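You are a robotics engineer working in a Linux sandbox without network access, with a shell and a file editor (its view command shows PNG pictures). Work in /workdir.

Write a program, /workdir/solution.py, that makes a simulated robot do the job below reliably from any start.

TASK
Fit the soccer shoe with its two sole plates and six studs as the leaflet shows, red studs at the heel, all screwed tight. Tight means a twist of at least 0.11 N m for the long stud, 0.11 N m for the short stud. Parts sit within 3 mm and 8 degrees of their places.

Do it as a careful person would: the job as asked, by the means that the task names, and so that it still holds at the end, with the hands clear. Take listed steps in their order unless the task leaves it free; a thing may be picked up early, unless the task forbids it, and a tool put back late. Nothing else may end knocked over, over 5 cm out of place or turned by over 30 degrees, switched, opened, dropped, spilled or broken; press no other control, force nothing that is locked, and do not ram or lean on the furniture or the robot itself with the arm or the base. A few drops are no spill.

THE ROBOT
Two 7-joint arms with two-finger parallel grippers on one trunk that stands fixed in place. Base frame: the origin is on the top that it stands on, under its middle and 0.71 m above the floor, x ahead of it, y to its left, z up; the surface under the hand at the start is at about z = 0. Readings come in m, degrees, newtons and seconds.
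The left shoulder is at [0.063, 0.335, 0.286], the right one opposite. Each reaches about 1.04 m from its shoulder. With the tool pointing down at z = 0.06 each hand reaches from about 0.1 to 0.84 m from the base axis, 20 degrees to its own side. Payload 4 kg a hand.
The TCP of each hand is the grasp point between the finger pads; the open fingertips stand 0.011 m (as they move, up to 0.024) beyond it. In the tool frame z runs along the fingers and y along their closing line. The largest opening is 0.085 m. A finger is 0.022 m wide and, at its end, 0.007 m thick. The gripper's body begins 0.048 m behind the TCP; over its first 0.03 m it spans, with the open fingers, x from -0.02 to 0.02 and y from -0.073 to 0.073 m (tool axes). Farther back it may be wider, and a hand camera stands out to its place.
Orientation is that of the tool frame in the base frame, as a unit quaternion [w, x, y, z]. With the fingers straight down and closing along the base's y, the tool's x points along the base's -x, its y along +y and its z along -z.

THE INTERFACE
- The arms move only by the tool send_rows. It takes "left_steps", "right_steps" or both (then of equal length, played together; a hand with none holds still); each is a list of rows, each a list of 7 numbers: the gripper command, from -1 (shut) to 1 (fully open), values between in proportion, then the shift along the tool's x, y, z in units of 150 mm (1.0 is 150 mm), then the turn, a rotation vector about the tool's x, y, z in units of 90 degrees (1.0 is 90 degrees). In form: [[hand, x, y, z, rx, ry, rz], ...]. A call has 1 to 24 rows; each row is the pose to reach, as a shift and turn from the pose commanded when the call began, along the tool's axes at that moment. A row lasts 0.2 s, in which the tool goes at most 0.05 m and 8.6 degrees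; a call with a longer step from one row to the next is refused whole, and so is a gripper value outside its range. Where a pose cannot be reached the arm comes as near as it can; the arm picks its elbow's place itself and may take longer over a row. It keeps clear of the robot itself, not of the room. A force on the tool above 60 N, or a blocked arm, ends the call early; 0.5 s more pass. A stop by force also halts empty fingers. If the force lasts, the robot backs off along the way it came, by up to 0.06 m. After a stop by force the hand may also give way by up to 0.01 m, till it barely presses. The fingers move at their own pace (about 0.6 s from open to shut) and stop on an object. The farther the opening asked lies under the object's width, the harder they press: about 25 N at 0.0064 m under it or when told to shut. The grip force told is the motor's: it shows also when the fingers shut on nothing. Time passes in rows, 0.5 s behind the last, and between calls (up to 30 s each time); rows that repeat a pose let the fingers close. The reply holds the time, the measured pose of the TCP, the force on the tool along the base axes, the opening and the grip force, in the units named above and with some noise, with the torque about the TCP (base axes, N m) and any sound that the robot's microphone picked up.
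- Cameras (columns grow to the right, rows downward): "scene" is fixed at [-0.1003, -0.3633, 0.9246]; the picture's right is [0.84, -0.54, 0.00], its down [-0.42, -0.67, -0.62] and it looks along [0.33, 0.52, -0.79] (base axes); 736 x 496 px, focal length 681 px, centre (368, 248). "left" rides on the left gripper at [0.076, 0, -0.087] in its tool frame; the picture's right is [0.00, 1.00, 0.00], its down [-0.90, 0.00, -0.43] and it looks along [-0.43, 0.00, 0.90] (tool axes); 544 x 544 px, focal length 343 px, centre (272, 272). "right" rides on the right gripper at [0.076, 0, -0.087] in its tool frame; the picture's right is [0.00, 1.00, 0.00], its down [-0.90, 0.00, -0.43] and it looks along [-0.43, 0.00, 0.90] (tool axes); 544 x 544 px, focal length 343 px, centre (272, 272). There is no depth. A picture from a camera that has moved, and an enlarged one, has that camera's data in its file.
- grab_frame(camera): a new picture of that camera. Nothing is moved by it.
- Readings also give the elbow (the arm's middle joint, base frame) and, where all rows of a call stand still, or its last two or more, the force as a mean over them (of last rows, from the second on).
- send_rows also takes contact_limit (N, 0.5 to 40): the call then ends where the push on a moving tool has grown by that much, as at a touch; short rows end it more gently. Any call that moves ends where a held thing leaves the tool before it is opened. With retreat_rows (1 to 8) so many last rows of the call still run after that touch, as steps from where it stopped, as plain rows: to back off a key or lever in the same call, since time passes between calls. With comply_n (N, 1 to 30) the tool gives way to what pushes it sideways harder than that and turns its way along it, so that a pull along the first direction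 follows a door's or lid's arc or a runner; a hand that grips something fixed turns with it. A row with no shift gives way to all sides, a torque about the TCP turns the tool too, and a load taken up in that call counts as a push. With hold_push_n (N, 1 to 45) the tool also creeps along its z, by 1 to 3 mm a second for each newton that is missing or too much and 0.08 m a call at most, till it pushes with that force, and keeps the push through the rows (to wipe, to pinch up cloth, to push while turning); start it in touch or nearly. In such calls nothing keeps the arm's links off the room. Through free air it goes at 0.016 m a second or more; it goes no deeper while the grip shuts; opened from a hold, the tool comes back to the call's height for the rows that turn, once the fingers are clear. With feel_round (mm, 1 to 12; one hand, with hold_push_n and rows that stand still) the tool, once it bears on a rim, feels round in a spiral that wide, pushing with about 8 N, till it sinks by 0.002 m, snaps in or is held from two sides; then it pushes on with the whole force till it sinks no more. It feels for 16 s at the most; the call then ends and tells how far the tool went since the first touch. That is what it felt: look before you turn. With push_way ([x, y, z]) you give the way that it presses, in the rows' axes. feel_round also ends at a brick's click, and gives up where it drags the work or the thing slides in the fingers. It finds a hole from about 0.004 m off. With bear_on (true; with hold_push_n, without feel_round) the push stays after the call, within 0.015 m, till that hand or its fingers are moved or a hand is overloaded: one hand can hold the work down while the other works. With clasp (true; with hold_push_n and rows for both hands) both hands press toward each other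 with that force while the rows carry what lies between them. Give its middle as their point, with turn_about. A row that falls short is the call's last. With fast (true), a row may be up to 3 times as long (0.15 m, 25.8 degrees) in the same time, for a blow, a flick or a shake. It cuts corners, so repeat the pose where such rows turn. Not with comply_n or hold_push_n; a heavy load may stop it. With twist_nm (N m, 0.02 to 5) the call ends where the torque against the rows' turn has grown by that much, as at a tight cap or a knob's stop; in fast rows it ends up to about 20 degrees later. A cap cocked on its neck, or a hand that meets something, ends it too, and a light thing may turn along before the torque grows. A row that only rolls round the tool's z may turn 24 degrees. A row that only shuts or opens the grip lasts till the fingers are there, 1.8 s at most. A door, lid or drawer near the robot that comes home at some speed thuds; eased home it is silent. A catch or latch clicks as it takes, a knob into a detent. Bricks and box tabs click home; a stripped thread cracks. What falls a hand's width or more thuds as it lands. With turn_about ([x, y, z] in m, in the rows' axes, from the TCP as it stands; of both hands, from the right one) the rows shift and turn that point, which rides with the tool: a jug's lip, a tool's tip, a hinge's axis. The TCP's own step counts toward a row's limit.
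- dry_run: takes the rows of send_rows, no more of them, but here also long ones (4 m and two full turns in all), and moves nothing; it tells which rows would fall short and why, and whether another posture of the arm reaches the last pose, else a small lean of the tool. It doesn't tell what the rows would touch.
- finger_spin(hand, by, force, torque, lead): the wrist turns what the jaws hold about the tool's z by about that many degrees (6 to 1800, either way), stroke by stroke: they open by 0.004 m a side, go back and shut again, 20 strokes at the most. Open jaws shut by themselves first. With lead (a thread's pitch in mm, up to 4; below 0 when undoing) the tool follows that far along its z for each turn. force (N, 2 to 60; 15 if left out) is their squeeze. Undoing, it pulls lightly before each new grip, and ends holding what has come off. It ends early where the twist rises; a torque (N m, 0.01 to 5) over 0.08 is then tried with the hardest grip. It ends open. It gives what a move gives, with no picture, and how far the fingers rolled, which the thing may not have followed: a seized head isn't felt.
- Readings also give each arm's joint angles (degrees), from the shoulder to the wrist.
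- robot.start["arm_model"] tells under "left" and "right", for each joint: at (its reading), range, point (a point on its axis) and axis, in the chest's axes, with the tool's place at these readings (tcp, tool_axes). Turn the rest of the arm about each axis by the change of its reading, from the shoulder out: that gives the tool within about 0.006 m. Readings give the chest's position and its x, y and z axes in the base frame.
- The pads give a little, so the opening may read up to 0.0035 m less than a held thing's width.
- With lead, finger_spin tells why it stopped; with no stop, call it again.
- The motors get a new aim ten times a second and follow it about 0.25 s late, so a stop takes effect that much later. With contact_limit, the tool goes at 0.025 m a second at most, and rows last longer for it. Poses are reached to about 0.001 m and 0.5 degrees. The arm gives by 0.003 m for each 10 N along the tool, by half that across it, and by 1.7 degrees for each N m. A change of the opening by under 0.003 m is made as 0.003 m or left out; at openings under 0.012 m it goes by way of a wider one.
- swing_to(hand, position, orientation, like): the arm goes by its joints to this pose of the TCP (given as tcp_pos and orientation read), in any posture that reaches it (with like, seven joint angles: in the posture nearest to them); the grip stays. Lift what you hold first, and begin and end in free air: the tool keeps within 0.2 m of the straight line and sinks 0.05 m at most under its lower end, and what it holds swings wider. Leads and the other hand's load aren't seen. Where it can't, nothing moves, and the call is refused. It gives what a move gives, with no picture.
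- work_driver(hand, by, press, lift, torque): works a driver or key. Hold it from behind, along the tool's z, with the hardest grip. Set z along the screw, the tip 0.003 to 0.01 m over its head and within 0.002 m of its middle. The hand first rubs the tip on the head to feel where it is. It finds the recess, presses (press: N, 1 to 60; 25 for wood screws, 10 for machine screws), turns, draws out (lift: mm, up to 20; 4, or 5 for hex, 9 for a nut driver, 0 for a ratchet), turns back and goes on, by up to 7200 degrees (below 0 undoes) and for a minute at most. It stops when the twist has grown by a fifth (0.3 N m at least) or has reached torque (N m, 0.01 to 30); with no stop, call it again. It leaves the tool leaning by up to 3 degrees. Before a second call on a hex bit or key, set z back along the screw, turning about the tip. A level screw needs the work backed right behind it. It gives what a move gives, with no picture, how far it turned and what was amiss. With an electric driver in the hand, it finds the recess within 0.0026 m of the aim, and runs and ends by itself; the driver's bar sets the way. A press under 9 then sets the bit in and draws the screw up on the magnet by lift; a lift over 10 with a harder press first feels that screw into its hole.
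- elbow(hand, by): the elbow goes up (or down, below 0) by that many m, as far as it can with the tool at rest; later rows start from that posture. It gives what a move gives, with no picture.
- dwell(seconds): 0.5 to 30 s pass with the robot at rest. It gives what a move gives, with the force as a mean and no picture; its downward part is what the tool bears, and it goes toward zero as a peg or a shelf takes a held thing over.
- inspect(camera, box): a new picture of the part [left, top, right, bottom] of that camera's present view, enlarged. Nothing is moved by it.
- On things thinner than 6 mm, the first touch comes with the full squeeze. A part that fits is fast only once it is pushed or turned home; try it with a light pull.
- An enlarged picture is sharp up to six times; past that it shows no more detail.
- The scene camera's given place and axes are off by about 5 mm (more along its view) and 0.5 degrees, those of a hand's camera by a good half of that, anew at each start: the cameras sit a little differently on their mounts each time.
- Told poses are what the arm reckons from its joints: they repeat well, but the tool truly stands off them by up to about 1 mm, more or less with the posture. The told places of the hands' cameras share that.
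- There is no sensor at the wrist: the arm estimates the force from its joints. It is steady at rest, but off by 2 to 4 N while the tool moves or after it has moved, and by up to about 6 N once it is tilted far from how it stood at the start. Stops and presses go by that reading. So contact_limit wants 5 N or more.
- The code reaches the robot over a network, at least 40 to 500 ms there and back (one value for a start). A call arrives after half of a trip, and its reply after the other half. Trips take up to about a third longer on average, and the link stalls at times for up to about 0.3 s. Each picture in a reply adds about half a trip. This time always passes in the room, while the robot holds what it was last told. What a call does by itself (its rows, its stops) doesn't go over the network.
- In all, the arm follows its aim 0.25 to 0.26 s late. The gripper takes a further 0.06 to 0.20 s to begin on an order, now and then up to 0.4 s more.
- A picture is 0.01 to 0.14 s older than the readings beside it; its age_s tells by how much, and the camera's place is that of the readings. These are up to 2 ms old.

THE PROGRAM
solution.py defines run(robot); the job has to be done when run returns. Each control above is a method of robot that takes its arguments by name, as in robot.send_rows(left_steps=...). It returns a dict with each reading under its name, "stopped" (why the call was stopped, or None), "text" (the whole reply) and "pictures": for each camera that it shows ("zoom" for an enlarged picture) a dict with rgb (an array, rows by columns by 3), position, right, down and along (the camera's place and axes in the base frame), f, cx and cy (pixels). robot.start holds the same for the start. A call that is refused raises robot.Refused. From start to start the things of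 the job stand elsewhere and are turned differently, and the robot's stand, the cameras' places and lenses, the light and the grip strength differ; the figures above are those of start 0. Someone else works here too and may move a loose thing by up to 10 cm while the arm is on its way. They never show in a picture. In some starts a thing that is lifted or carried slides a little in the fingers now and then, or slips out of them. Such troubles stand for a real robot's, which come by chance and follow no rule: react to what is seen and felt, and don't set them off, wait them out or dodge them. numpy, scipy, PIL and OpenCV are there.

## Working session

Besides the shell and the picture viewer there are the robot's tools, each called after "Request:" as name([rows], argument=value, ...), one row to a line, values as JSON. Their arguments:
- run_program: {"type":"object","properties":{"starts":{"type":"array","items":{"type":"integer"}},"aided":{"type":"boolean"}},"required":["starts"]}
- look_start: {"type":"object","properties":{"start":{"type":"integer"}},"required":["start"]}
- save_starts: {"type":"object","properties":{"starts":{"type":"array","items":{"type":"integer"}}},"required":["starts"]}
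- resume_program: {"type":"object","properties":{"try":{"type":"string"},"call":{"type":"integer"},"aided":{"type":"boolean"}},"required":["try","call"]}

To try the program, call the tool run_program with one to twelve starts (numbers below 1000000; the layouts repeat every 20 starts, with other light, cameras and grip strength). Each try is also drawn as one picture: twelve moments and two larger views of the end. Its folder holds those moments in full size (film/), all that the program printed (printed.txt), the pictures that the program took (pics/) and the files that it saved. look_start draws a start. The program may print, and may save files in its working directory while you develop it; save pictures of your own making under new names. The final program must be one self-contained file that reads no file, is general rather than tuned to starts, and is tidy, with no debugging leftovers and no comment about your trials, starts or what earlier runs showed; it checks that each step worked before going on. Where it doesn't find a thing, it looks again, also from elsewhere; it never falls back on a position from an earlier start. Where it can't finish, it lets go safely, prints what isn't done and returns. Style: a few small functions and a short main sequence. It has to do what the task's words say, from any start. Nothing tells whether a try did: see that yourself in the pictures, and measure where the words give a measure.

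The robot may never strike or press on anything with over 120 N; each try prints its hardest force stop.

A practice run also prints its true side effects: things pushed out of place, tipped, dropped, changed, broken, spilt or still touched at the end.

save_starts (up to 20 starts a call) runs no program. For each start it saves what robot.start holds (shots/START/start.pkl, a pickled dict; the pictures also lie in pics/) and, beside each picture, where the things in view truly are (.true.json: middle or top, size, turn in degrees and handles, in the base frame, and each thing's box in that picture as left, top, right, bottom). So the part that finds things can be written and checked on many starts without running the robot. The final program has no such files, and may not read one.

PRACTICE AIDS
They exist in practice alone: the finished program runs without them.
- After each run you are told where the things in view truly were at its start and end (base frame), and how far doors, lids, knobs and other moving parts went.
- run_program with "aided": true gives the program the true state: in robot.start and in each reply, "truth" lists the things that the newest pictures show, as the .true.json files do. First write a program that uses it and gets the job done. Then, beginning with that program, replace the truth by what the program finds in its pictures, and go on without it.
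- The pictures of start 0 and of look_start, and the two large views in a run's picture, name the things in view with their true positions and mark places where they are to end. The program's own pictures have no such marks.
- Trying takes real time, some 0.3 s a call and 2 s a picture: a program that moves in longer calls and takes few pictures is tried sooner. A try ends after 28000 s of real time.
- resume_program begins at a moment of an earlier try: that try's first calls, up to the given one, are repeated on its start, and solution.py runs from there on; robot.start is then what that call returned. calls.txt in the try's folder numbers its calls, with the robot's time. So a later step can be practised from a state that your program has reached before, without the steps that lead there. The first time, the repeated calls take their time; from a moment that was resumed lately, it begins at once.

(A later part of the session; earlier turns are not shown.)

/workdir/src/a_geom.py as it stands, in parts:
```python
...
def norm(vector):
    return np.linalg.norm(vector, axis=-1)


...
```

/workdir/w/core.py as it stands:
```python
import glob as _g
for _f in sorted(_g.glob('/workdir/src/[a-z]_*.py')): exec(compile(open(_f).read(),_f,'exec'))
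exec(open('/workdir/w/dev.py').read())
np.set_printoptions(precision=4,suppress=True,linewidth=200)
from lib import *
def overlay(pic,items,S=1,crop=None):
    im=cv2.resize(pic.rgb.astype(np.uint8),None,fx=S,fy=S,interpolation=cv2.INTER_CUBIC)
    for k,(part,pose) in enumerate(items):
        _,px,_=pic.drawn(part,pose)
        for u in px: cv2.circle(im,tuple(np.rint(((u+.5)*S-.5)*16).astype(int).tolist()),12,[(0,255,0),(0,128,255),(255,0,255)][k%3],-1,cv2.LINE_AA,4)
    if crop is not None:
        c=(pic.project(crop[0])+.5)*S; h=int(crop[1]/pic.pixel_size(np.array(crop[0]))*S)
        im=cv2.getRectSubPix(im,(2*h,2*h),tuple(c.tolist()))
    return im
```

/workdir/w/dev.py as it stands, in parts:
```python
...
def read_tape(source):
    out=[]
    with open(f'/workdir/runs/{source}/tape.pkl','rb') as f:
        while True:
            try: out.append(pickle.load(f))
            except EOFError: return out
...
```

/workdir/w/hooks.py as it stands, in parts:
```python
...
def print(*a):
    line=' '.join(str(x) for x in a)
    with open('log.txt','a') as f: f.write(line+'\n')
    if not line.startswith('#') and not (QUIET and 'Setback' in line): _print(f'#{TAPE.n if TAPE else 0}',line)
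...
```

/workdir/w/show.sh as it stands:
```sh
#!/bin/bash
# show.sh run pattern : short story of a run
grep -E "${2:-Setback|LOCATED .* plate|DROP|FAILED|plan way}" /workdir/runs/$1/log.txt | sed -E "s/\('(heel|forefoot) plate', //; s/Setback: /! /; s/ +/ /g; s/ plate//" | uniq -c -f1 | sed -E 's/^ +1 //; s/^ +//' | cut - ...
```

Request:
run_program(starts=[0,3,6,7,9,12,16,19], aided=true)

```text
start 0: the program ran to its end; ended at 1224 s after 548 calls; force stops 0; side effects: none; picture: runs/031_start0/film.png
truly, at the start (base frame, m): heel plate middle [0.353, 0.33, 0.013], turned -14.0 degrees; clamped soccer shoe middle [0.342, 0.1, 0.086], turned -90.0 degrees; forefoot plate middle [0.305, -0.126, 0.013], turned -81.0 degrees; long stud middle [0.194, 0.204, 0.016], turned -115.0 degrees; long stud middle [0.125, -0.017, 0.01], turned 16.0 degrees; short stud middle [0.241, 0.239, 0.013], turned 10.0 degrees; short stud middle [0.179, 0.133, 0.013], turned -53.0 degrees; short stud middle [0.161, 0.063, 0.007], turned 4.0 degrees; short stud middle [0.221, -0.083, 0.013], turned -177.0 degrees; front short carton flap middle [0.525, -0.171, 0.145], turned to -0.0 degrees (shut 0.0, open 160.0); stud leaflet middle [0.561, 0.347, 0.264], turned -89.0 degrees; left long carton flap middle [0.678, -0.097, 0.15], turned to 0.0 degrees (shut 0.0, open 160.0); cream work board middle [0.302, 0.1, 0.003], turned -90.0 degrees; packing tape middle [0.681, -0.163, 0.147], its own corners [[0.457, -0.138, 0.106], [0.461, -0.21, 0.106], [0.905, -0.189, 0.106], [0.901, -0.117, 0.106]], 90% lying open; Tempo Run packing slip middle [0.693, -0.163, 0.126], its own corners [[0.556, -0.274, 0.126], [0.835, -0.267, 0.127], [0.83, -0.051, 0.127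], [0.551, -0.059, 0.126]], 100% lying open; right long carton flap middle [0.684, -0.23, 0.15], turned to 0.0 degrees (shut 0.0, open 160.0)
truly, at the end (base frame, m): heel plate middle [0.339, 0.197, 0.163], turned -89.0 degrees; clamped soccer shoe middle [0.341, 0.1, 0.086], turned -89.0 degrees; forefoot plate middle [0.341, 0.066, 0.163], turned -89.0 degrees; long stud middle [0.239, 0.307, 0.016], turned -126.0 degrees; long stud middle [0.125, -0.017, 0.01], turned 16.0 degrees; short stud middle [0.241, 0.238, 0.013], turned 10.0 degrees; short stud middle [0.179, 0.132, 0.013], turned -53.0 degrees; short stud middle [0.208, 0.058, 0.013], turned -141.0 degrees; short stud middle [0.221, -0.084, 0.013], turned -177.0 degrees; cream work board middle [0.302, 0.1, 0.003], turned -90.0 degrees; stud leaflet middle [0.561, 0.347, 0.264], turned -89.0 degrees; red t-shirt middle [0.224, 0.779, 0.04], its own corners (two of the hem, then the upper outer ends) [[0.305, 0.734, 0.006], [0.137, 0.709, 0.016], [0.16, 0.766, 0.005], [0.26, 0.779, 0.005]], the middle of its top edge [0.137, 0.839, 0.01], 19% lying open; front short carton flap middle [0.525, -0.171, 0.145], turned to -0.0 degrees (shut 0.0, open 160.0); shoe box lid middle [0.627, 0.337, 0.125], turned to -0.0 degrees (shut 0.0, open 165.0)
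truly, parts that move: front short carton flap turns from 0 (shut) to 160 (open) degrees: -0 at the start, -0 to -0 on the way, -0 at the end; left long carton flap turns from 0 (shut) to 160 (open) degrees: 0 at the start, 0 to 0 on the way, 0 at the end; right long carton flap turns from 0 (shut) to 160 (open) degrees: 0 at the start, 0 to 0 on the way, 0 at the end; shoe box lid turns from 0 (shut) to 165 (open) degrees: -0 at the start, -0 to -0 on the way, -0 at the end
#266 OK red stud
#546 OK grey stud

start 3: the program ran to its end; ended at 1163 s after 588 calls; force stops 0; side effects: none; picture: runs/031_start3/film.png
truly, at the start (base frame, m): heel plate middle [0.355, 0.159, 0.013], turned -7.0 degrees; clamped soccer shoe middle [0.342, -0.05, 0.086], turned -90.0 degrees; forefoot plate middle [0.337, -0.262, 0.013], turned -90.0 degrees; long stud middle [0.226, 0.077, 0.016], turned -61.0 degrees; long stud middle [0.186, -0.108, 0.016], turned -114.0 degrees; short stud middle [0.22, 0.121, 0.013], turned 93.0 degrees; short stud middle [0.227, -0.001, 0.013], turned 8.0 degrees; short stud middle [0.183, -0.046, 0.013], turned -153.0 degrees; short stud middle [0.113, -0.096, 0.007], turned 136.0 degrees; front short carton flap middle [0.525, -0.321, 0.145], turned to -0.0 degrees (shut 0.0, open 160.0); stud leaflet middle [0.566, 0.202, 0.264], turned -91.0 degrees; left long carton flap middle [0.678, -0.247, 0.15], turned to 0.0 degrees (shut 0.0, open 160.0); shoe box lid middle [0.632, 0.189, 0.125], turned to -0.0 degrees (shut 0.0, open 165.0); packing tape middle [0.681, -0.313, 0.147], its own corners [[0.457, -0.288, 0.106], [0.461, -0.36, 0.106], [0.905, -0.339, 0.106], [0.901, -0.267, 0.106]], 90% lying open;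 right long carton flap middle [0.684, -0.38, 0.15], turned to 0.0 degrees (shut 0.0, open 160.0); Tempo Run packing slip middle [0.693, -0.313, 0.126], its own corners [[0.556, -0.424, 0.126], [0.835, -0.417, 0.127], [0.83, -0.201, 0.127], [0.551, -0.209, 0.126]], 100% lying open
truly, at the end (base frame, m): heel plate middle [0.342, 0.048, 0.163], turned -91.0 degrees; clamped soccer shoe middle [0.342, -0.05, 0.086], turned -90.0 degrees; forefoot plate middle [0.342, -0.084, 0.163], turned -90.0 degrees; long stud middle [0.226, 0.077, 0.016], turned -61.0 degrees; long stud middle [0.271, 0.198, 0.016], turned -145.0 degrees; short stud middle [0.22, 0.121, 0.013], turned 93.0 degrees; short stud middle [0.227, -0.001, 0.013], turned 8.0 degrees; short stud middle [0.183, -0.046, 0.013], turned -153.0 degrees; short stud middle [0.209, -0.175, 0.013], turned 113.0 degrees; cream work board middle [0.302, -0.05, 0.003], turned -90.0 degrees; right long carton flap middle [0.684, -0.38, 0.15], turned to 0.0 degrees (shut 0.0, open 160.0)
truly, parts that move: front short carton flap turns from 0 (shut) to 160 (open) degrees: -0 at the start, -0 to -0 on the way, -0 at the end; left long carton flap turns from 0 (shut) to 160 (open) degrees: 0 at the start, 0 to 0 on the way, 0 at the end; shoe box lid turns from 0 (shut) to 165 (open) degrees: -0 at the start, -0 to -0 on the way, -0 at the end; right long carton flap turns from 0 (shut) to 160 (open) degrees: 0 at the start, 0 to 0 on the way, 0 at the end
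#271 OK red stud
#584 OK grey stud

start 6: the program ran to its end; ended at 1915 s after 909 calls; force stops 0; side effects: none; picture: runs/031_start6/film.png
truly, at the start (base frame, m): heel plate middle [0.32, 0.189, 0.013], turned -77.0 degrees; clamped soccer shoe middle [0.292, -0.05, 0.086], turned -90.0 degrees; forefoot plate middle [0.259, -0.292, 0.013], turned -91.0 degrees; long stud middle [0.158, 0.027, 0.016], turned -63.0 degrees; long stud middle [0.054, -0.114, 0.01], turned -114.0 degrees; short stud middle [0.178, 0.142, 0.013], turned -149.0 degrees; short stud middle [0.192, -0.03, 0.013], turned -90.0 degrees; short stud middle [0.154, -0.073, 0.013], turned 149.0 degrees; front short carton flap middle [0.475, -0.321, 0.145], turned to -0.0 degrees (shut 0.0, open 160.0); stud leaflet middle [0.573, 0.205, 0.264], turned -95.0 degrees; right long carton flap middle [0.634, -0.38, 0.15], turned to 0.0 degrees (shut 0.0, open 160.0); packing tape middle [0.631, -0.313, 0.147], its own corners [[0.407, -0.288, 0.106], [0.411, -0.36, 0.106], [0.855, -0.339, 0.106], [0.851, -0.267, 0.106]], 90% lying open; shoe box lid middle [0.638, 0.189, 0.125], turned to -0.0 degrees (shut 0.0, open 165.0); Tempo Run packing slip middle [0.643, -0.313, 0.126], its own corners [[0.506, -0.424, 0.126], [0.785, -0.417, 0.127], [0.78, -0.201, 0.127], [0.501, -0.209, 0.126]], 100% lying open; left long carton flap middle [0.628, -0.247, 0.15], turned to 0.0 degrees (shut 0.0, open 160.0); shipping carton middle [0.631, -0.313, 0.074], turned -87.0 degrees
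truly, at the end (base frame, m): heel plate middle [0.292, 0.048, 0.163], turned -89.0 degrees; clamped soccer shoe middle [0.292, -0.05, 0.086], turned -90.0 degrees; forefoot plate middle [0.292, -0.084, 0.163], turned -89.0 degrees; long stud middle [0.158, 0.027, 0.016], turned -63.0 degrees; long stud middle [0.22, -0.256, 0.016], turned 4.0 degrees; short stud middle [0.178, 0.142, 0.013], turned -149.0 degrees; short stud middle [0.192, -0.03, 0.013], turned -90.0 degrees; short stud middle [0.223, -0.312, 0.014], turned -169.0 degrees; short stud middle [0.179, -0.188, 0.013], turned 101.0 degrees; cream work board middle [0.252, -0.05, 0.003], turned -90.0 degrees; right long carton flap middle [0.634, -0.38, 0.15], turned to 0.0 degrees (shut 0.0, open 160.0); packing tape middle [0.631, -0.313, 0.147], its own corners [[0.407, -0.288, 0.106], [0.411, -0.36, 0.106], [0.855, -0.339, 0.106], [0.851, -0.267, 0.106]], 90% lying open; left long carton flap middle [0.628, -0.247, 0.15], turned to 0.0 degrees (shut 0.0, open 160.0)
truly, parts that move: front short carton flap turns from 0 (shut) to 160 (open) degrees: -0 at the start, -0 to -0 on the way, -0 at the end; right long carton flap turns from 0 (shut) to 160 (open) degrees: 0 at the start, 0 to 0 on the way, 0 at the end; shoe box lid turns from 0 (shut) to 165 (open) degrees: -0 at the start, -0 to -0 on the way, -0 at the end; left long carton flap turns from 0 (shut) to 160 (open) degrees: 0 at the start, 0 to 0 on the way, 0 at the end
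#709 FAILED grey stud 3
#905 OK red stud

start 7: the program ran to its end; ended at 2413 s after 945 calls; force stops 0; side effects: none; picture: runs/031_start7/film.png
truly, at the start (base frame, m): heel plate middle [0.337, 0.315, 0.013], turned -90.0 degrees; clamped soccer shoe middle [0.323, 0.1, 0.086], turned -94.0 degrees; forefoot plate middle [0.337, -0.112, 0.013], turned -90.0 degrees; long stud middle [0.161, 0.231, 0.01], turned 174.0 degrees; short stud middle [0.186, 0.278, 0.013], turned -150.0 degrees; short stud middle [0.185, 0.173, 0.013], turned -43.0 degrees; short stud middle [0.128, 0.007, 0.007], turned -86.0 degrees; short stud middle [0.159, -0.073, 0.007], turned 96.0 degrees; front short carton flap middle [0.525, -0.171, 0.145], turned to -0.0 degrees (shut 0.0, open 160.0); left long carton flap middle [0.678, -0.097, 0.15], turned to 0.0 degrees (shut 0.0, open 160.0); stud leaflet middle [0.559, 0.351, 0.264], turned -90.0 degrees; packing tape middle [0.681, -0.163, 0.147], its own corners [[0.457, -0.138, 0.106], [0.461, -0.21, 0.106], [0.905, -0.189, 0.106], [0.901, -0.117, 0.106]], 90% lying open; Tempo Run packing slip middle [0.693, -0.163, 0.126], its own corners [[0.556, -0.274, 0.126], [0.835, -0.267, 0.127], [0.83, -0.051, 0.127], [0.551, -0.059, 0.126]], 100% lying open; right long carton flap middle [0.684, -0.23, 0.15], turned to 0.0 degrees (shut 0.0, open 160.0); shipping carton middle [0.681, -0.163, 0.074], turned -87.0 degrees
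truly, at the end (base frame, m): heel plate middle [0.329, 0.198, 0.163], turned -94.0 degrees; clamped soccer shoe middle [0.323, 0.1, 0.086], turned -94.0 degrees; forefoot plate middle [0.321, 0.066, 0.163], turned -94.0 degrees; long stud middle [0.24, -0.146, 0.016], turned -158.0 degrees; long stud middle [0.088, 0.031, 0.01], turned 69.0 degrees; short stud middle [0.186, 0.278, 0.013], turned -150.0 degrees; short stud middle [0.185, 0.173, 0.013], turned -44.0 degrees; short stud middle [0.394, -0.148, 0.014], turned -90.0 degrees; short stud middle [0.159, -0.073, 0.007], turned 96.0 degrees; cream work board middle [0.302, 0.1, 0.003], turned -90.0 degrees
truly, parts that move: front short carton flap turns from 0 (shut) to 160 (open) degrees: -0 at the start, -0 to -0 on the way, -0 at the end; left long carton flap turns from 0 (shut) to 160 (open) degrees: 0 at the start, 0 to 0 on the way, 0 at the end; right long carton flap turns from 0 (shut) to 160 (open) degrees: 0 at the start, 0 to 0 on the way, 0 at the end; shoe box lid turns from 0 (shut) to 165 (open) degrees: -0 at the start, -0 to -0 on the way, -0 at the end
#718 FAILED grey stud 2
#939 OK red stud

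start 9: the program ran to its end; ended at 1304 s after 567 calls; force stops 0; side effects: none; picture: runs/031_start9/film.png
truly, at the start (base frame, m): heel plate middle [0.393, 0.255, 0.013], turned 90.0 degrees; clamped soccer shoe middle [0.342, 0.05, 0.086], turned -90.0 degrees; forefoot plate middle [0.337, -0.162, 0.013], turned -90.0 degrees; long stud middle [0.212, 0.128, 0.016], turned 34.0 degrees; long stud middle [0.207, -0.031, 0.016], turned 151.0 degrees; short stud middle [0.207, 0.224, 0.013], turned 64.0 degrees; short stud middle [0.18, 0.083, 0.013], turned 110.0 degrees; short stud middle [0.178, 0.039, 0.013], turned 62.0 degrees; short stud middle [0.152, -0.1, 0.007], turned 176.0 degrees; stud leaflet middle [0.558, 0.301, 0.264], turned -90.0 degrees; front short carton flap middle [0.525, -0.221, 0.145], turned to -0.0 degrees (shut 0.0, open 160.0); shoe box lid middle [0.624, 0.291, 0.125], turned to -0.0 degrees (shut 0.0, open 165.0); left long carton flap middle [0.678, -0.147, 0.15], turned to 0.0 degrees (shut 0.0, open 160.0); shoe box middle [0.624, 0.305, 0.064], turned -87.0 degrees; cream work board middle [0.302, 0.05, 0.003], turned -90.0 degrees; packing tape middle [0.681, -0.213, 0.147], its own corners [[0.457, -0.188, 0.106], [0.461, -0.26, 0.106], [0.905, -0.239, 0.106], [0.901, -0.167, 0.106]], 90% lying open
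truly, at the end (base frame, m): heel plate middle [0.342, 0.148, 0.163], turned -90.0 degrees; clamped soccer shoe middle [0.342, 0.05, 0.086], turned -90.0 degrees; forefoot plate middle [0.342, 0.017, 0.163], turned -90.0 degrees; long stud middle [0.212, 0.128, 0.016], turned 34.0 degrees; long stud middle [0.209, -0.116, 0.016], turned 36.0 degrees; short stud middle [0.207, 0.224, 0.013], turned 64.0 degrees; short stud middle [0.18, 0.083, 0.013], turned 110.0 degrees; short stud middle [0.178, 0.039, 0.013], turned 62.0 degrees; short stud middle [0.271, 0.298, 0.013], turned -139.0 degrees; cream work board middle [0.302, 0.05, 0.003], turned -90.0 degrees; front short carton flap middle [0.525, -0.221, 0.145], turned to -0.0 degrees (shut 0.0, open 160.0)
truly, parts that move: front short carton flap turns from 0 (shut) to 160 (open) degrees: -0 at the start, -0 to -0 on the way, -0 at the end; shoe box lid turns from 0 (shut) to 165 (open) degrees: -0 at the start, -0 to -0 on the way, -0 at the end; left long carton flap turns from 0 (shut) to 160 (open) degrees: 0 at the start, 0 to 0 on the way, 0 at the end; right long carton flap turns from 0 (shut) to 160 (open) degrees: 0 at the start, 0 to 0 on the way, 0 at the end
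#376 OK grey stud
#561 OK red stud

start 12: the program ran to its end; ended at 1543 s after 616 calls; force stops 0; side effects: none; picture: runs/031_start12/film.png
truly, at the start (base frame, m): heel plate middle [0.272, 0.315, 0.013], turned 150.0 degrees; clamped soccer shoe middle [0.292, 0.1, 0.086], turned -90.0 degrees; forefoot plate middle [0.287, -0.112, 0.013], turned -90.0 degrees; long stud middle [0.165, 0.205, 0.016], turned 86.0 degrees; long stud middle [0.106, 0.018, 0.008], turned -94.0 degrees; short stud middle [0.182, 0.25, 0.013], turned -90.0 degrees; short stud middle [0.116, 0.142, 0.007], turned 101.0 degrees; short stud middle [0.157, 0.094, 0.013], turned -155.0 degrees; short stud middle [0.135, -0.035, 0.013], turned -26.0 degrees; front short carton flap middle [0.475, -0.171, 0.145], turned to -0.0 degrees (shut 0.0, open 160.0); stud leaflet middle [0.561, 0.351, 0.264], turned -94.0 degrees; left long carton flap middle [0.628, -0.097, 0.15], turned to 0.0 degrees (shut 0.0, open 160.0); packing tape middle [0.631, -0.163, 0.147], its own corners [[0.407, -0.138, 0.106], [0.411, -0.21, 0.106], [0.855, -0.189, 0.106], [0.851, -0.117, 0.106]], 90% lying open; Tempo Run packing slip middle [0.643, -0.163, 0.126], its own corners [[0.506, -0.274, 0.126], [0.785, -0.267, 0.127], [0.78, -0.051, 0.127], [0.501, -0.059, 0.126]], 100% lying open; right long carton flap middle [0.634, -0.23, 0.15], turned to 0.0 degrees (shut 0.0, open 160.0); cream work board middle [0.252, 0.1, 0.003], turned -90.0 degrees
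truly, at the end (base frame, m): heel plate middle [0.293, 0.223, 0.163], turned -89.0 degrees; clamped soccer shoe middle [0.296, 0.125, 0.086], turned -88.0 degrees; forefoot plate middle [0.297, 0.091, 0.163], turned -88.0 degrees; long stud middle [0.286, -0.148, 0.016], turned 9.0 degrees; long stud middle [0.106, 0.018, 0.008], turned -94.0 degrees; short stud middle [0.159, 0.184, 0.013], turned -67.0 degrees; short stud middle [0.16, -0.147, 0.014], turned 30.0 degrees; short stud middle [0.155, 0.105, 0.013], turned -147.0 degrees; short stud middle [0.141, -0.018, 0.013], turned -27.0 degrees; cream work board middle [0.259, 0.124, 0.003], turned -90.0 degrees; stud leaflet middle [0.561, 0.351, 0.264], turned -94.0 degrees; red t-shirt middle [0.174, 0.779, 0.04], its own corners (two of the hem, then the upper outer ends) [[0.255, 0.734, 0.006], [0.087, 0.709, 0.016], [0.11, 0.766, 0.005], [0.21, 0.779, 0.005]], the middle of its top edge [0.087, 0.839, 0.01], 19% lying open; shoe box lid middle [0.626, 0.336, 0.125], turned to -0.0 degrees (shut 0.0, open 165.0)
truly, parts that move: front short carton flap turns from 0 (shut) to 160 (open) degrees: -0 at the start, -0 to -0 on the way, -0 at the end; left long carton flap turns from 0 (shut) to 160 (open) degrees: 0 at the start, 0 to 0 on the way, 0 at the end; right long carton flap turns from 0 (shut) to 160 (open) degrees: 0 at the start, 0 to 0 on the way, 0 at the end; shoe box lid turns from 0 (shut) to 165 (open) degrees: -0 at the start, -0 to -0 on the way, -0 at the end
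#272 OK red stud
#606 OK grey stud

start 16: the program ran to its end; ended at 1843 s after 774 calls; force stops 0; side effects: none; picture: runs/031_start16/film.png
truly, at the start (base frame, m): heel plate middle [0.256, 0.221, 0.013], turned -154.0 degrees; clamped soccer shoe middle [0.292, 0.0, 0.086], turned -90.0 degrees; forefoot plate middle [0.27, -0.234, 0.013], turned -37.0 degrees; long stud middle [0.112, 0.111, 0.01], turned 145.0 degrees; long stud middle [0.144, -0.062, 0.016], turned 88.0 degrees; short stud middle [0.162, 0.134, 0.013], turned -50.0 degrees; short stud middle [0.166, 0.02, 0.013], turned 5.0 degrees; short stud middle [0.149, -0.021, 0.013], turned -38.0 degrees; short stud middle [0.164, -0.18, 0.013], turned -126.0 degrees; stud leaflet middle [0.558, 0.247, 0.264], turned -92.0 degrees; front short carton flap middle [0.475, -0.271, 0.145], turned to -0.0 degrees (shut 0.0, open 160.0); shoe box lid middle [0.623, 0.234, 0.125], turned to -0.0 degrees (shut 0.0, open 165.0); cream work board middle [0.252, 0.0, 0.003], turned -90.0 degrees; left long carton flap middle [0.628, -0.197, 0.15], turned to 0.0 degrees (shut 0.0, open 160.0); shoe box middle [0.623, 0.249, 0.064], turned -89.0 degrees; packing tape middle [0.631, -0.263, 0.147], its own corners [[0.407, -0.238, 0.106], [0.411, -0.31, 0.106], [0.855, -0.289, 0.106], [0.851, -0.217, 0.106]], 90% lying open
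truly, at the end (base frame, m): heel plate middle [0.29, 0.132, 0.163], turned -91.0 degrees; clamped soccer shoe middle [0.288, 0.035, 0.086], turned -91.0 degrees; forefoot plate middle [0.287, 0.002, 0.163], turned -91.0 degrees; long stud middle [0.112, 0.111, 0.01], turned 146.0 degrees; long stud middle [0.27, 0.147, 0.174], turned -148.0 degrees; short stud middle [0.156, 0.16, 0.013], turned -50.0 degrees; short stud middle [0.16, 0.046, 0.013], turned 5.0 degrees; short stud middle [0.143, 0.006, 0.013], turned -38.0 degrees; short stud middle [0.157, -0.153, 0.013], turned -126.0 degrees; red t-shirt middle [0.174, 0.679, 0.04], its own corners (two of the hem, then the upper outer ends) [[0.255, 0.634, 0.006], [0.087, 0.609, 0.016], [0.11, 0.666, 0.005], [0.21, 0.679, 0.005]], the middle of its top edge [0.087, 0.739, 0.01], 19% lying open; stud leaflet middle [0.558, 0.247, 0.264], turned -92.0 degrees
truly, parts that move: front short carton flap turns from 0 (shut) to 160 (open) degrees: -0 at the start, -0 to -0 on the way, -0 at the end; shoe box lid turns from 0 (shut) to 165 (open) degrees: -0 at the start, -0 to -0 on the way, -0 at the end; left long carton flap turns from 0 (shut) to 160 (open) degrees: 0 at the start, 0 to 0 on the way, 0 at the end; right long carton flap turns from 0 (shut) to 160 (open) degrees: 0 at the start, 0 to 0 on the way, 0 at the end
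#395 FAILED red stud 3
#771 FAILED grey stud 0

start 19: the program ran to its end; ended at 1273 s after 625 calls; force stops 0; side effects: none; picture: runs/031_start19/film.png
truly, at the start (base frame, m): heel plate middle [0.337, 0.265, 0.013], turned -90.0 degrees; clamped soccer shoe middle [0.342, 0.05, 0.086], turned -90.0 degrees; forefoot plate middle [0.336, -0.187, 0.013], turned 124.0 degrees; long stud middle [0.232, 0.14, 0.016], turned -90.0 degrees; long stud middle [0.181, -0.047, 0.016], turned -69.0 degrees; short stud middle [0.195, 0.157, 0.013], turned 147.0 degrees; short stud middle [0.167, 0.12, 0.007], turned -177.0 degrees; short stud middle [0.165, 0.015, 0.008], turned -85.0 degrees; short stud middle [0.2, -0.104, 0.013], turned 79.0 degrees; stud leaflet middle [0.564, 0.302, 0.264], turned -93.0 degrees; shoe box lid middle [0.63, 0.287, 0.125], turned to -0.0 degrees (shut 0.0, open 165.0); front short carton flap middle [0.525, -0.221, 0.145], turned to -0.0 degrees (shut 0.0, open 160.0); shoe box middle [0.63, 0.302, 0.064], turned -91.0 degrees; cream work board middle [0.302, 0.05, 0.003], turned -90.0 degrees; left long carton flap middle [0.678, -0.147, 0.15], turned to 0.0 degrees (shut 0.0, open 160.0); packing tape middle [0.681, -0.213, 0.147], its own corners [[0.457, -0.188, 0.106], [0.461, -0.26, 0.106], [0.905, -0.239, 0.106], [0.901, -0.167, 0.106]], 90% lying open
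truly, at the end (base frame, m): heel plate middle [0.342, 0.148, 0.163], turned -90.0 degrees; clamped soccer shoe middle [0.342, 0.05, 0.086], turned -90.0 degrees; forefoot plate middle [0.341, 0.016, 0.163], turned -90.0 degrees; long stud middle [0.232, 0.14, 0.016], turned -90.0 degrees; long stud middle [0.239, 0.257, 0.016], turned -6.0 degrees; short stud middle [0.195, 0.157, 0.013], turned 147.0 degrees; short stud middle [0.277, 0.043, 0.014], turned 170.0 degrees; short stud middle [0.165, 0.015, 0.008], turned -85.0 degrees; short stud middle [0.2, -0.104, 0.013], turned 79.0 degrees; stud leaflet middle [0.564, 0.302, 0.264], turned -93.0 degrees; cream work board middle [0.302, 0.05, 0.003], turned -90.0 degrees; red t-shirt middle [0.224, 0.729, 0.04], its own corners (two of the hem, then the upper outer ends) [[0.305, 0.684, 0.006], [0.137, 0.659, 0.016], [0.16, 0.716, 0.005], [0.26, 0.729, 0.005]], the middle of its top edge [0.137, 0.789, 0.01], 19% lying open; shoe box lid middle [0.63, 0.287, 0.125], turned to -0.0 degrees (shut 0.0, open 165.0); shoe box middle [0.63, 0.302, 0.064], turned -91.0 degrees
truly, parts that move: shoe box lid turns from 0 (shut) to 165 (open) degrees: -0 at the start, -0 to -0 on the way, -0 at the end; front short carton flap turns from 0 (shut) to 160 (open) degrees: -0 at the start, -0 to -0 on the way, -0 at the end; left long carton flap turns from 0 (shut) to 160 (open) degrees: 0 at the start, 0 to 0 on the way, 0 at the end; right long carton flap turns from 0 (shut) to 160 (open) degrees: 0 at the start, 0 to 0 on the way, 0 at the end
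#455 FAILED grey stud 2
#623 OK red stud
```

```bash
cd /workdir; for s in 6 7 19; do echo "--- $s"; w/show.sh 031_start$s "Setback|LOCATED .* stud|DROP|plan grip on the (red|grey)|FAILED|^#[0-9]+ OK|NOVIEW" 130 | sed -E "s/\('(long|short) stud', //; s/ stud//; s/plan grip on the //" | awk '/FAILED/{for(i=n-9;i<n;i++)print a[i];print} {a[n++]=$0}'; done
```

```text
--- 6
#305 LOCATED grey [385.3 -95.2 9. ] tilt 180 [0.386, -0.096, 0.007], 180)
! there is no grip on the grey within reach
#332 LOCATED grey [385. -95.5 9.1] tilt 179 [0.386, -0.096, 0.007], 180)
! there is no grip on the grey within reach
#353 LOCATED grey [385. -94.9 9. ] tilt 179 [0.386, -0.096, 0.007], 180)
#357 grey -33.0 right False [397.1 -91.7 65.2] yaw -165 lean 16
#381 LOCATED grey [ 281. -297.9 14.8] tilt 90 [0.281, -0.296, 0.014], 90)
#387 grey -16.7 left False [ 281. -297.9 69. ] yaw -267 lean 0
! the grey is no longer where it was
FAILED grey 3
--- 7
#198 DROP [147. 9. 231.]
#266 LOCATED grey [139.3 -57.5 4. ] tilt 90 [0.138, -0.054, 0.008], 90)
! there is no grip on the grey within reach
#326 LOCATED grey [138.6 -56.5 3.4] tilt 90 [0.138, -0.054, 0.008], 90)
! there is no grip on the grey within reach
#368 LOCATED grey [139.1 -55.5 3.5] tilt 90 [0.138, -0.054, 0.008], 90)
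! there is no grip on the grey within reach
#470 LOCATED grey [138.4 -56.4 8.8] tilt 90 [0.138, -0.054, 0.008], 90)
#474 grey -21.3 right False [139. -54.5 63.2] yaw -10 lean -4
FAILED grey 2
--- 19



#115 LOCATED grey [166.8 120.5 5.2] tilt 1 [0.167, 0.12, 0.007], 0)
#121 grey 86.9 right True [160.3 120.5 61.1] yaw 0 lean 0
#133 DROP [306. -13. 220.]
#145 LOCATED grey [317.8 -12. 168.5] tilt 28 [0.319, -0.011, 0.17], 27)
#149 grey 87.2 right True [340.4 -0. 223.5] yaw 28 lean -25
#158 DROP [330. -1. 250.]
FAILED grey 2
```

```bash
cd /workdir; cat > w/t41.py <<'E'
from core import *
import sys
for run in sys.argv[1:]:
    last=None;n=0;prev=None
    for name,kw,r in read_tape(run):
        if isinstance(r,str): continue
        if name!='start': n+=1
        for t in r.get('truth') or []:
            if 'clamped' in t['name']:
                c=np.array(t['centre'])
                if last is not None and norm(c-last)>0.0025: print(run,'shoe moved between calls',prev,n,last,c)
                last=c;prev=n
E
cd w; python t41.py 031_start12 031_start16
```

```text
031_start12 shoe moved between calls 263 264 [0.291 0.101 0.086] [0.296 0.125 0.086]
031_start16 shoe moved between calls 193 194 [0.292 0.    0.086] [0.29  0.007 0.086]
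031_start16 shoe moved between calls 214 215 [0.29  0.007 0.086] [0.287 0.023 0.103]
031_start16 shoe moved between calls 215 216 [0.287 0.023 0.103] [0.288 0.035 0.086]
```

```bash
cd /workdir; ls; wc -l src/*; ls runs | tail -30; cat w/mk.sh; cat w/show.sh
```

```text
__pycache__
pics
runs
shots
solution.py
src
start0
w
   78 src/a_geom.py
  130 src/b_parts.py
  172 src/c_vision.py
   99 src/c_wfind.py
   68 src/c_xstud.py
  244 src/d_arm.py
   63 src/e_room.py
  225 src/f_bench.py
  186 src/g_hand.py
  189 src/h_plates.py
  181 src/i_studs.py
   48 src/z_main.py
 1683 total
025_start11
025_start15
025_start17
025_start4
025_start8
026_start0
026_start11
026_start15
026_start17
026_start4
026_start8
027_start11
027_start8
028_start1
028_start13
028_start2
028_start5
029_start2
030_start1
030_start13
030_start2
030_start5
031_start0
031_start12
031_start16
031_start19
031_start3
031_start6
031_start7
031_start9
#!/bin/bash
# mk.sh final | mk.sh [experiment.py]
cd /workdir
if [ "$1" = final ]; then cat src/[a-z]_*.py > solution.py; else cat src/[a-z]_*.py w/dev.py w/hooks.py $1 > solution.py; fi
python -m py_compile solution.py && wc -l solution.py; date
#!/bin/bash
# show.sh run pattern : short story of a run
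grep -E "${2:-Setback|LOCATED .* plate|DROP|FAILED|plan way}" /workdir/runs/$1/log.txt | sed -E "s/\('(heel|forefoot) plate', //; s/Setback: /! /; s/ +/ /g; s/ plate//" | uniq -c -f1 | sed -E 's/^ +1 //; s/^ +//' | cut -c1-${3:-110}
```

```bash
cd /workdir; cat src/a_geom.py src/b_parts.py src/c_vision.py
```

```text
"""Fit the soccer shoe with its two sole plates and six studs, in the leaflet's order.

Everything is found with the hand cameras, by laying outlines of the known parts over the edges
in the pictures. Poses are 4 x 4 matrices in the base frame; lengths are in m, angles in degrees.
"""
import contextlib
import copy
import functools
import itertools
from dataclasses import dataclass

import cv2
import numpy as np
from scipy.ndimage import map_coordinates, maximum_filter
from scipy.optimize import least_squares
from scipy.signal import fftconvolve
from scipy.spatial.transform import Rotation

MM = 0.001
X, Y, Z = np.eye(3)


# ---------------------------------------------------------------- poses

def frame(at=(0, 0, 0), turn=(0, 0, 0)):
    """The pose at a point, turned by a rotation vector in degrees."""
    pose = np.eye(4)
    pose[:3, :3] = Rotation.from_rotvec(np.asarray(turn, float), degrees=True).as_matrix()
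    pose[:3, 3] = at
    return pose


def inverse(pose):
    return np.linalg.inv(pose)


def apply(pose, points):
    return np.asarray(points) @ pose[:3, :3].T + pose[:3, 3]


def turn_of(pose):
    return Rotation.from_matrix(pose[:3, :3]).as_rotvec(degrees=True)


def raised(pose, by):
    return frame(Z * by) @ pose


def backed(tool, by):
    """The tool's pose drawn back along its fingers till it is this much higher."""
    return tool @ frame(Z * by / tool[2, 2])


def turned(pose, point, turn):
    """The pose turned about a point, by a rotation vector along the base's axes."""
    return frame(point, turn) @ frame(-np.asarray(point)) @ pose


def heading(vector):
    return np.degrees(np.arctan2(vector[1], vector[0]))


def tilt_of(pose):
    return np.degrees(np.arccos(np.clip(pose[2, 2], -1, 1)))


def wrap(angle):
    return (angle + 180) % 360 - 180


def norm(vector):
    return np.linalg.norm(vector, axis=-1)


def tool_pose(at, yaw, lean=0.0):
    """Fingers down with the camera looking toward yaw; lean swings the fingers that way too."""
    return frame(at, Z * yaw) @ frame(turn=Y * (180 - lean))


# ---------------------------------------------------------------- the parts

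def level_ground(points):
    return np.zeros(np.shape(points)[:-1])


class Turned:
    """A turned part, given by its rings (radius, height, whether the ring shows as an edge)."""

    def __init__(self, rings, bore=0.0):
        self.radii, self.heights = np.array(rings, float)[:, :2].T * MM
        self.sharp = [ring[2] for ring in rings]
        self.bore = bore * MM
        sides = np.column_stack([np.diff(self.heights), -np.diff(self.radii)])
        self.normals = np.vstack([[0, -1], sides / norm(sides)[:, None], [0, 1]])

    def lowest(self, pose, ground=level_ground):
        """The height of the part's lowest point over the ground."""
        return pose[2, 3] + (self.heights * pose[2, 2] - self.radii * norm(pose[:2, 2])).min() - ground(pose[:3, 3])

    def outline(self, eye):
        """Points and tangents of the edges that show from the eye, all in the part's frame."""
        spacing = self.radii.max() / 8
        points, tangents = [], []
        rings = [(r, h, self.normals[i:i + 2], sharp)
                 for i, (r, h, sharp) in enumerate(zip(self.radii, self.heights, self.sharp))]
        if self.bore:
            rings.append((self.bore, self.heights[0], self.normals[[0, 0]], True))
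        for radius, height, normals, sharp in rings:
            out = circle(int(2 * np.pi * radius / spacing))
            facing = np.outer(out @ eye - radius, normals[:, 0]) + (eye[2] - height) * normals[:, 1] > 0
            out = out[facing.any(1) if sharp else facing.sum(1) == 1]
            points.append(out * radius + Z * height)
            tangents.append(np.cross(Z, out))
        for i, (across, up) in enumerate(self.normals[1:-1]):
            cosine = (self.radii[i] + up / across * (self.heights[i] - eye[2])) / (norm(eye[:2]) + 1e-9)
            for side in (-1, 1) if abs(cosine) < 1 else ():
                angle = np.arctan2(eye[1], eye[0]) + side * np.arccos(cosine)
                ends = np.outer(self.radii[i:i + 2], [np.cos(angle), np.sin(angle), 0])
                ends[:, 2] = self.heights[i:i + 2]
                line = ends[1] - ends[0]
                seen = norm(np.cross(line, eye)) / norm(eye)
                shares = (np.arange(round(seen / spacing)) + 0.5) * spacing / max(seen, spacing)
                points.append(ends[0] + np.outer(shares, line))
                tangents.append(np.tile(line / norm(line), (len(shares), 1)))
        return np.vstack(points), np.vstack(tangents)


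class Stud(Turned):
    """A stud with a threaded bore; its origin lies on the axis, in the middle of the twelve-sided waist."""

    def __init__(self, name, rings):
        super().__init__(rings, bore=3.2)
        self.name, self.handle, self.radius = name, np.zeros(3), 14 * MM
        self.rim = circle(8) * self.radius


class Posts:
    """Threaded posts of the sole, in the shoe's frame: x toward the toe, z up from the sole."""

    def __init__(self, places):
        self.places = places

    def outline(self, eye):
        each = [POST.outline(eye - place) for place in self.places]
        return (np.vstack([points + place for (points, _), place in zip(each, self.places)]),
                np.vstack([tangents for _, tangents in each]))


class Slab:
    """A flat part with round corners and holes, in its own frame: z up from its underside."""

    def __init__(self, size, thickness, corner, holes=()):
        self.size, self.thickness, corner = np.array(size) * MM, thickness, corner * MM
        out = circle(48 if corner else 0, 0.5)
        rims, outward = [np.sign(out) * [*(self.size / 2 - corner), 0] + out * corner], [out]
        for axis, sign in itertools.product((0, 1), (-1, 1)):
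            way, along = np.eye(3)[axis] * sign, np.eye(3)[1 - axis]
            steps = np.linspace(-1, 1, 20 + size[1 - axis] // 20) * (self.size[1 - axis] / 2 - corner)
            rims.append(way * self.size[axis] / 2 + np.outer(steps, along))
            outward.append(np.tile(way, (len(steps), 1)))
        for hole in holes:
            rims.append(np.array([*hole, 0]) * MM + circle(20) * HOLE_RADIUS)
            outward.append(-circle(20))
        self.rim, self.outward = np.vstack(rims), np.vstack(outward)

    def covers(self, pose, points):
        """Which of these points lie over or just beside the slab."""
        return (np.abs(apply(inverse(pose), points)[..., :2]) < self.size / 2 + 2.5 * MM).all(-1)

    def outline(self, eye):
        """Where the slab's colour ends: a wall that faces the eye ends at its lower edge."""
        hidden = ((eye - self.rim) * self.outward).sum(1) < 0
        upper = hidden == (eye[2] > 0)
        return self.rim + np.outer(upper, Z * self.thickness), np.cross(Z, self.outward)


class Plate(Slab):
    """An orange sole plate with a lug to hold it by; its x points toward the toe."""

    def __init__(self, name, size, holes, lug, lug_size, seat):
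        super().__init__(size, PLATE_THICKNESS, 14, holes)
        self.name, self.handle, self.lug_size = name, X * lug * MM, np.array(lug_size) * MM
        self.seat, self.radius = frame(X * seat * MM), norm(self.rim).max()
        self.lug_top = Slab([side - 4 for side in lug_size], 0, 0)
        self.lug_top.rim += self.handle + Z * LUG_TOP

    def lowest(self, pose, ground=level_ground):
        points = apply(pose, np.vstack([self.rim, self.rim + Z * self.thickness, self.lug_top.rim]))
        return (points[:, 2] - ground(points)).min()


def circle(count, phase=0.0):
    angles = (np.arange(count) + phase) * 2 * np.pi / count
    return np.column_stack([np.cos(angles), np.sin(angles), np.zeros(count)])


BOARD_TOP, STAND_TOP, SOLE_TOP = 6 * MM, 18 * MM, 156 * MM
PLATE_THICKNESS, LUG_TOP, HOLE_RADIUS = 4 * MM, 14 * MM, 3 * MM
BOARD = Slab((560, 250), BOARD_TOP, 0)
POST = Turned([(2.5, 0, True), (2.5, 8.5, False), (1.5, 10, True)])
POST_END = Turned([(2.5, 4, True), (2.5, 8.5, False), (1.5, 10, True)])
POST_PLACES = np.array([(x, y * side, 0) for x, y in ((-112, 20), (4, 24), (64, 31)) for side in (-1, 1)]) * MM
ALL_POSTS = Posts(POST_PLACES)
HEEL_PLATE = Plate('heel plate', (70, 62), [(-14, -20), (-14, 20)], 24, (14, 22), -98)
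FOREFOOT_PLATE = Plate('forefoot plate', (92, 84), [(-30, -24), (-30, 24), (30, -31), (30, 31)], 0, (22, 14), 34)
RED_STUD = Stud('red stud', [(8.8, -5, True), (8.8, 5, False), (6.1, 11.6, False), (3.9, 14, True)])
GREY_STUD = Stud('grey stud', [(8.8, -5, True), (8.8, 5, True), (3.9, 9, True)])
STUD_WIDTH = 17.6 * MM

# ---------------------------------------------------------------- pictures

BENCH = (0.0, 0.55, -0.5, 0.55)


class Picture:
    """A picture with its camera; correction is the true camera in the frame of the told one."""

    def __init__(self, data, correction):
        self.rgb = np.array(data['rgb'], np.float32, order='C')
        self.told = np.eye(4)
        self.told[:3] = np.column_stack([data[key] for key in ('right', 'down', 'along', 'position')])
        self.focal, self.centre = float(data['f']), np.array([data['cx'], data['cy']], float) - 0.5
        self.camera = self.told @ correction
        self.fields = {}

    @property
    def eye(self):
        return self.camera[:3, 3]

    def shifted(self, by):
        """The same picture, as if its camera had stood a little to the side."""
        other = copy.copy(self)
        other.camera = frame(by) @ self.camera
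        return other

    def project(self, points, camera=None):
        seen = apply(inverse(self.camera if camera is None else camera), points)
        return seen[..., :2] / np.maximum(seen[..., 2:], 1e-3) * self.focal + self.centre

    def on_level(self, pixels, height):
        """Where the rays through these pixels meet the level at this height."""
        flat = (np.asarray(pixels, float) - self.centre) / self.focal
        rays = flat @ self.camera[:3, :2].T + self.camera[:3, 2]
        return self.eye + rays * (height - self.eye[2]) / rays[..., 2:]

    def level_map(self, image, height, step):
        """An image of this picture laid flat on the bench at this height: the map and its points."""
        grid = np.mgrid[BENCH[0]:BENCH[1]:step, BENCH[2]:BENCH[3]:step, height:height + 1]
        points = np.moveaxis(grid[..., 0], 0, -1)
        pixels = self.project(points).astype(np.float32)
        return cv2.remap(image, pixels, None, cv2.INTER_LINEAR, borderValue=0), points

    def blot(self, points):
        """Paint what lies between these points grey."""
        cv2.fillConvexPoly(self.rgb, cv2.convexHull(np.int32(self.project(points))), (60, 60, 60))

    def pixel_size(self, point):
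        return apply(inverse(self.camera), point)[2] / self.focal

    def orangeness(self):
        soft = cv2.GaussianBlur(self.rgb, (0, 0), 0.8) + 6
        return np.log(soft[..., 0] / soft[..., 1])

    def edges(self, orange=False):
        """Edges as complex numbers: the strength 0 to 1 whatever the light, the angle doubled."""
        if orange not in self.fields:
            layers = self.orangeness()[..., None] if orange else np.log(self.rgb + 12)
            layers = cv2.GaussianBlur(layers, (0, 0), 1.0).reshape(layers.shape)
            down, across = np.gradient(layers, axis=(0, 1))
            energy = (across ** 2 + down ** 2).sum(2)
            level = energy + cv2.GaussianBlur(energy, (0, 0), 3) + 4 * np.median(energy) + 1e-7
            self.fields[orange] = (((across + 1j * down) ** 2).sum(2) / level).astype(np.complex64)
        return self.fields[orange]

    def drawn(self, part, pose):
        """The part's outline in this picture: its points, their pixels and their unit normals."""
        points, tangents = part.outline(apply(inverse(pose), self.eye))
        pixels = self.project(apply(pose, points))
        step = self.project(apply(pose, points + tangents * 1e-4)) - pixels
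        normals = step[:, ::-1] * [-1, 1] / (norm(step)[:, None] + 1e-12)
        return points, pixels, normals

    def support(self, part, pixels, normals):
        """How well an edge with these normals runs through these pixels, from -1 to 1."""
        field = self.edges(isinstance(part, Plate))
        found = map_coordinates(field, np.moveaxis(pixels[..., ::-1], -1, 0), order=1)
        return (found * (normals[..., 0] - 1j * normals[..., 1]) ** 2).real

    def scores(self, part, pose, places, blur):
        """The outline's support summed up, for the part moved to each of these nearby places."""
        _, pixels, normals = self.drawn(part, pose)
        shifts = self.project(places) - self.project(pose[:3, 3])
        reach = int(np.abs(shifts).max()) + 2
        field = np.pad(self.edges(isinstance(part, Plate)), reach)
        total = np.zeros((2 * reach + 1, 2 * reach + 1), np.complex64)
        weights = ((normals[:, 0] - 1j * normals[:, 1]) ** 2).astype(np.complex64)
        for (u, v), weight in zip(np.rint(pixels).astype(int), weights):
            if 0 <= u < self.rgb.shape[1] and 0 <= v < self.rgb.shape[0]:
                total += weight * field[v:v + 2 * reach + 1, u:u + 2 * reach + 1]
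        total = cv2.GaussianBlur(np.ascontiguousarray(total.real), (0, 0), blur / self.pixel_size(pose[:3, 3]))
        return map_coordinates(total, np.moveaxis(shifts[..., ::-1] + reach, -1, 0), order=1)


def edge_matches(picture, part, pose, reach):
    """For each outline point the best edge within reach: point, edge pixel, normal and strength."""
    points, pixels, normals = picture.drawn(part, pose)
    span = max(reach / picture.pixel_size(apply(pose, points.mean(0))), 1.5)
    steps = np.linspace(-span, span, 2 * int(2 * span) + 1)
    line = pixels[:, None] + steps[:, None] * normals[:, None]
    support = picture.support(part, line, normals[:, None])
    best = np.clip((support * (1 - 0.4 * (steps / span) ** 2)).argmax(1), 1, len(steps) - 2)
    before, at, after = (support[np.arange(len(best)), best + k] for k in (-1, 0, 1))
    between = np.clip((before - after) / (2 * np.minimum(before - 2 * at + after, -1e-6)), -1, 1)
    offsets = steps[best] + between * (steps[1] - steps[0])
    good = at > 0.25
    return points[good], (pixels + offsets[:, None] * normals)[good], normals[good], at[good]


def track(part, pose, pictures, slack, reach=1.5 * MM, pivot=None):
    """Pull a part's pose onto the edges; slack is its play along (mm) and about its own or the pivot's axes."""
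    start, values = pose, np.zeros(6)
    pivot = pose if pivot is None else pivot

    def placed(values):
        return pivot @ frame(values[:3] * slack[:3] * MM, values[3:] * slack[3:]) @ inverse(pivot) @ start

    def misfit(values, matches, scale):
        now, errors = placed(values), [values]
        for picture, (points, pixels, normals, strength) in zip(pictures, matches):
            off = ((picture.project(apply(now, points)) - pixels) * normals).sum(1)
            off *= picture.pixel_size(start[:3, 3]) / scale
            errors.append(strength * np.sign(off) * np.sqrt(np.log1p(off ** 2)))
        return np.concatenate(errors)

    for share in (1, 0.7, 0.45, 0.3):
        matches = [edge_matches(picture, part, pose, reach * share) for picture in pictures]
        values = least_squares(misfit, values, args=(matches, max(reach * share / 3, 0.15 * MM)), max_nfev=8).x
        pose = placed(values)
    return pose


def search(part, pose, pictures, radius, axes=(X, Y), step=0.4 * MM):
    """The part shifted along these axes to where its outline has most support, and that support."""
    steps = np.arange(-radius, radius + step / 2, step)
    places = pose[:3, 3] + np.array(list(itertools.product(steps, repeat=len(axes)))) @ np.array(axes)
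    scores = sum(picture.scores(part, pose, places, step) for picture in pictures)
    return frame(places[scores.argmax()] - pose[:3, 3]) @ pose, scores.max()


def agreement(part, pose, pictures, reach=0.3 * MM):
    """The share of the part's outline that lies on edges in the pictures."""
    found = sum(len(edge_matches(picture, part, pose, reach)[0]) for picture in pictures)
    return found / sum(len(picture.drawn(part, pose)[0]) for picture in pictures)


def evidence(part, pose, pictures):
    """How much speaks for this pose: the edges on its outline, less the outline that has none."""
    return sum(edge_matches(picture, part, pose, 0.3 * MM)[3].sum() - 0.2 * len(picture.drawn(part, pose)[0])
               for picture in pictures)


def reconcile(part, pose, pictures, radius, slack):
    """Fit a part to pictures from several postures; each camera is shifted until it agrees on the place."""
    views = [picture.shifted((pose - search(part, pose, [picture], radius)[0])[:3, 3]) for picture in pictures]
    for reach in (part.radius / 10, 0.8 * MM):
        pose = track(part, pose, views, slack, reach)
        views = [view.shifted((pose - track(part, pose, [view], (0.5, 0.5, 0.5, 0.01, 0.01, 0.01), reach))[:3, 3])
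                 for view in views]
    return pose, views


def settle(part, pose, pictures, views, ground):
    """The reconciled pose, moved to where the lines of sight meet and set on the ground if that is near."""
    sights = [pose[:3, 3] - view.eye for view in views]
    across = [np.eye(3) - np.outer(sight, sight) / (sight @ sight) for sight in sights]
    at = np.linalg.solve(sum(across), sum(way @ picture.eye for way, picture in zip(across, pictures)))
    gap = part.lowest(frame(at - pose[:3, 3]) @ pose, ground)
    if abs(gap) < 4.5 * MM:
        at -= sum(sights) * gap / sum(sights)[2]
    return frame(at - pose[:3, 3]) @ pose
```

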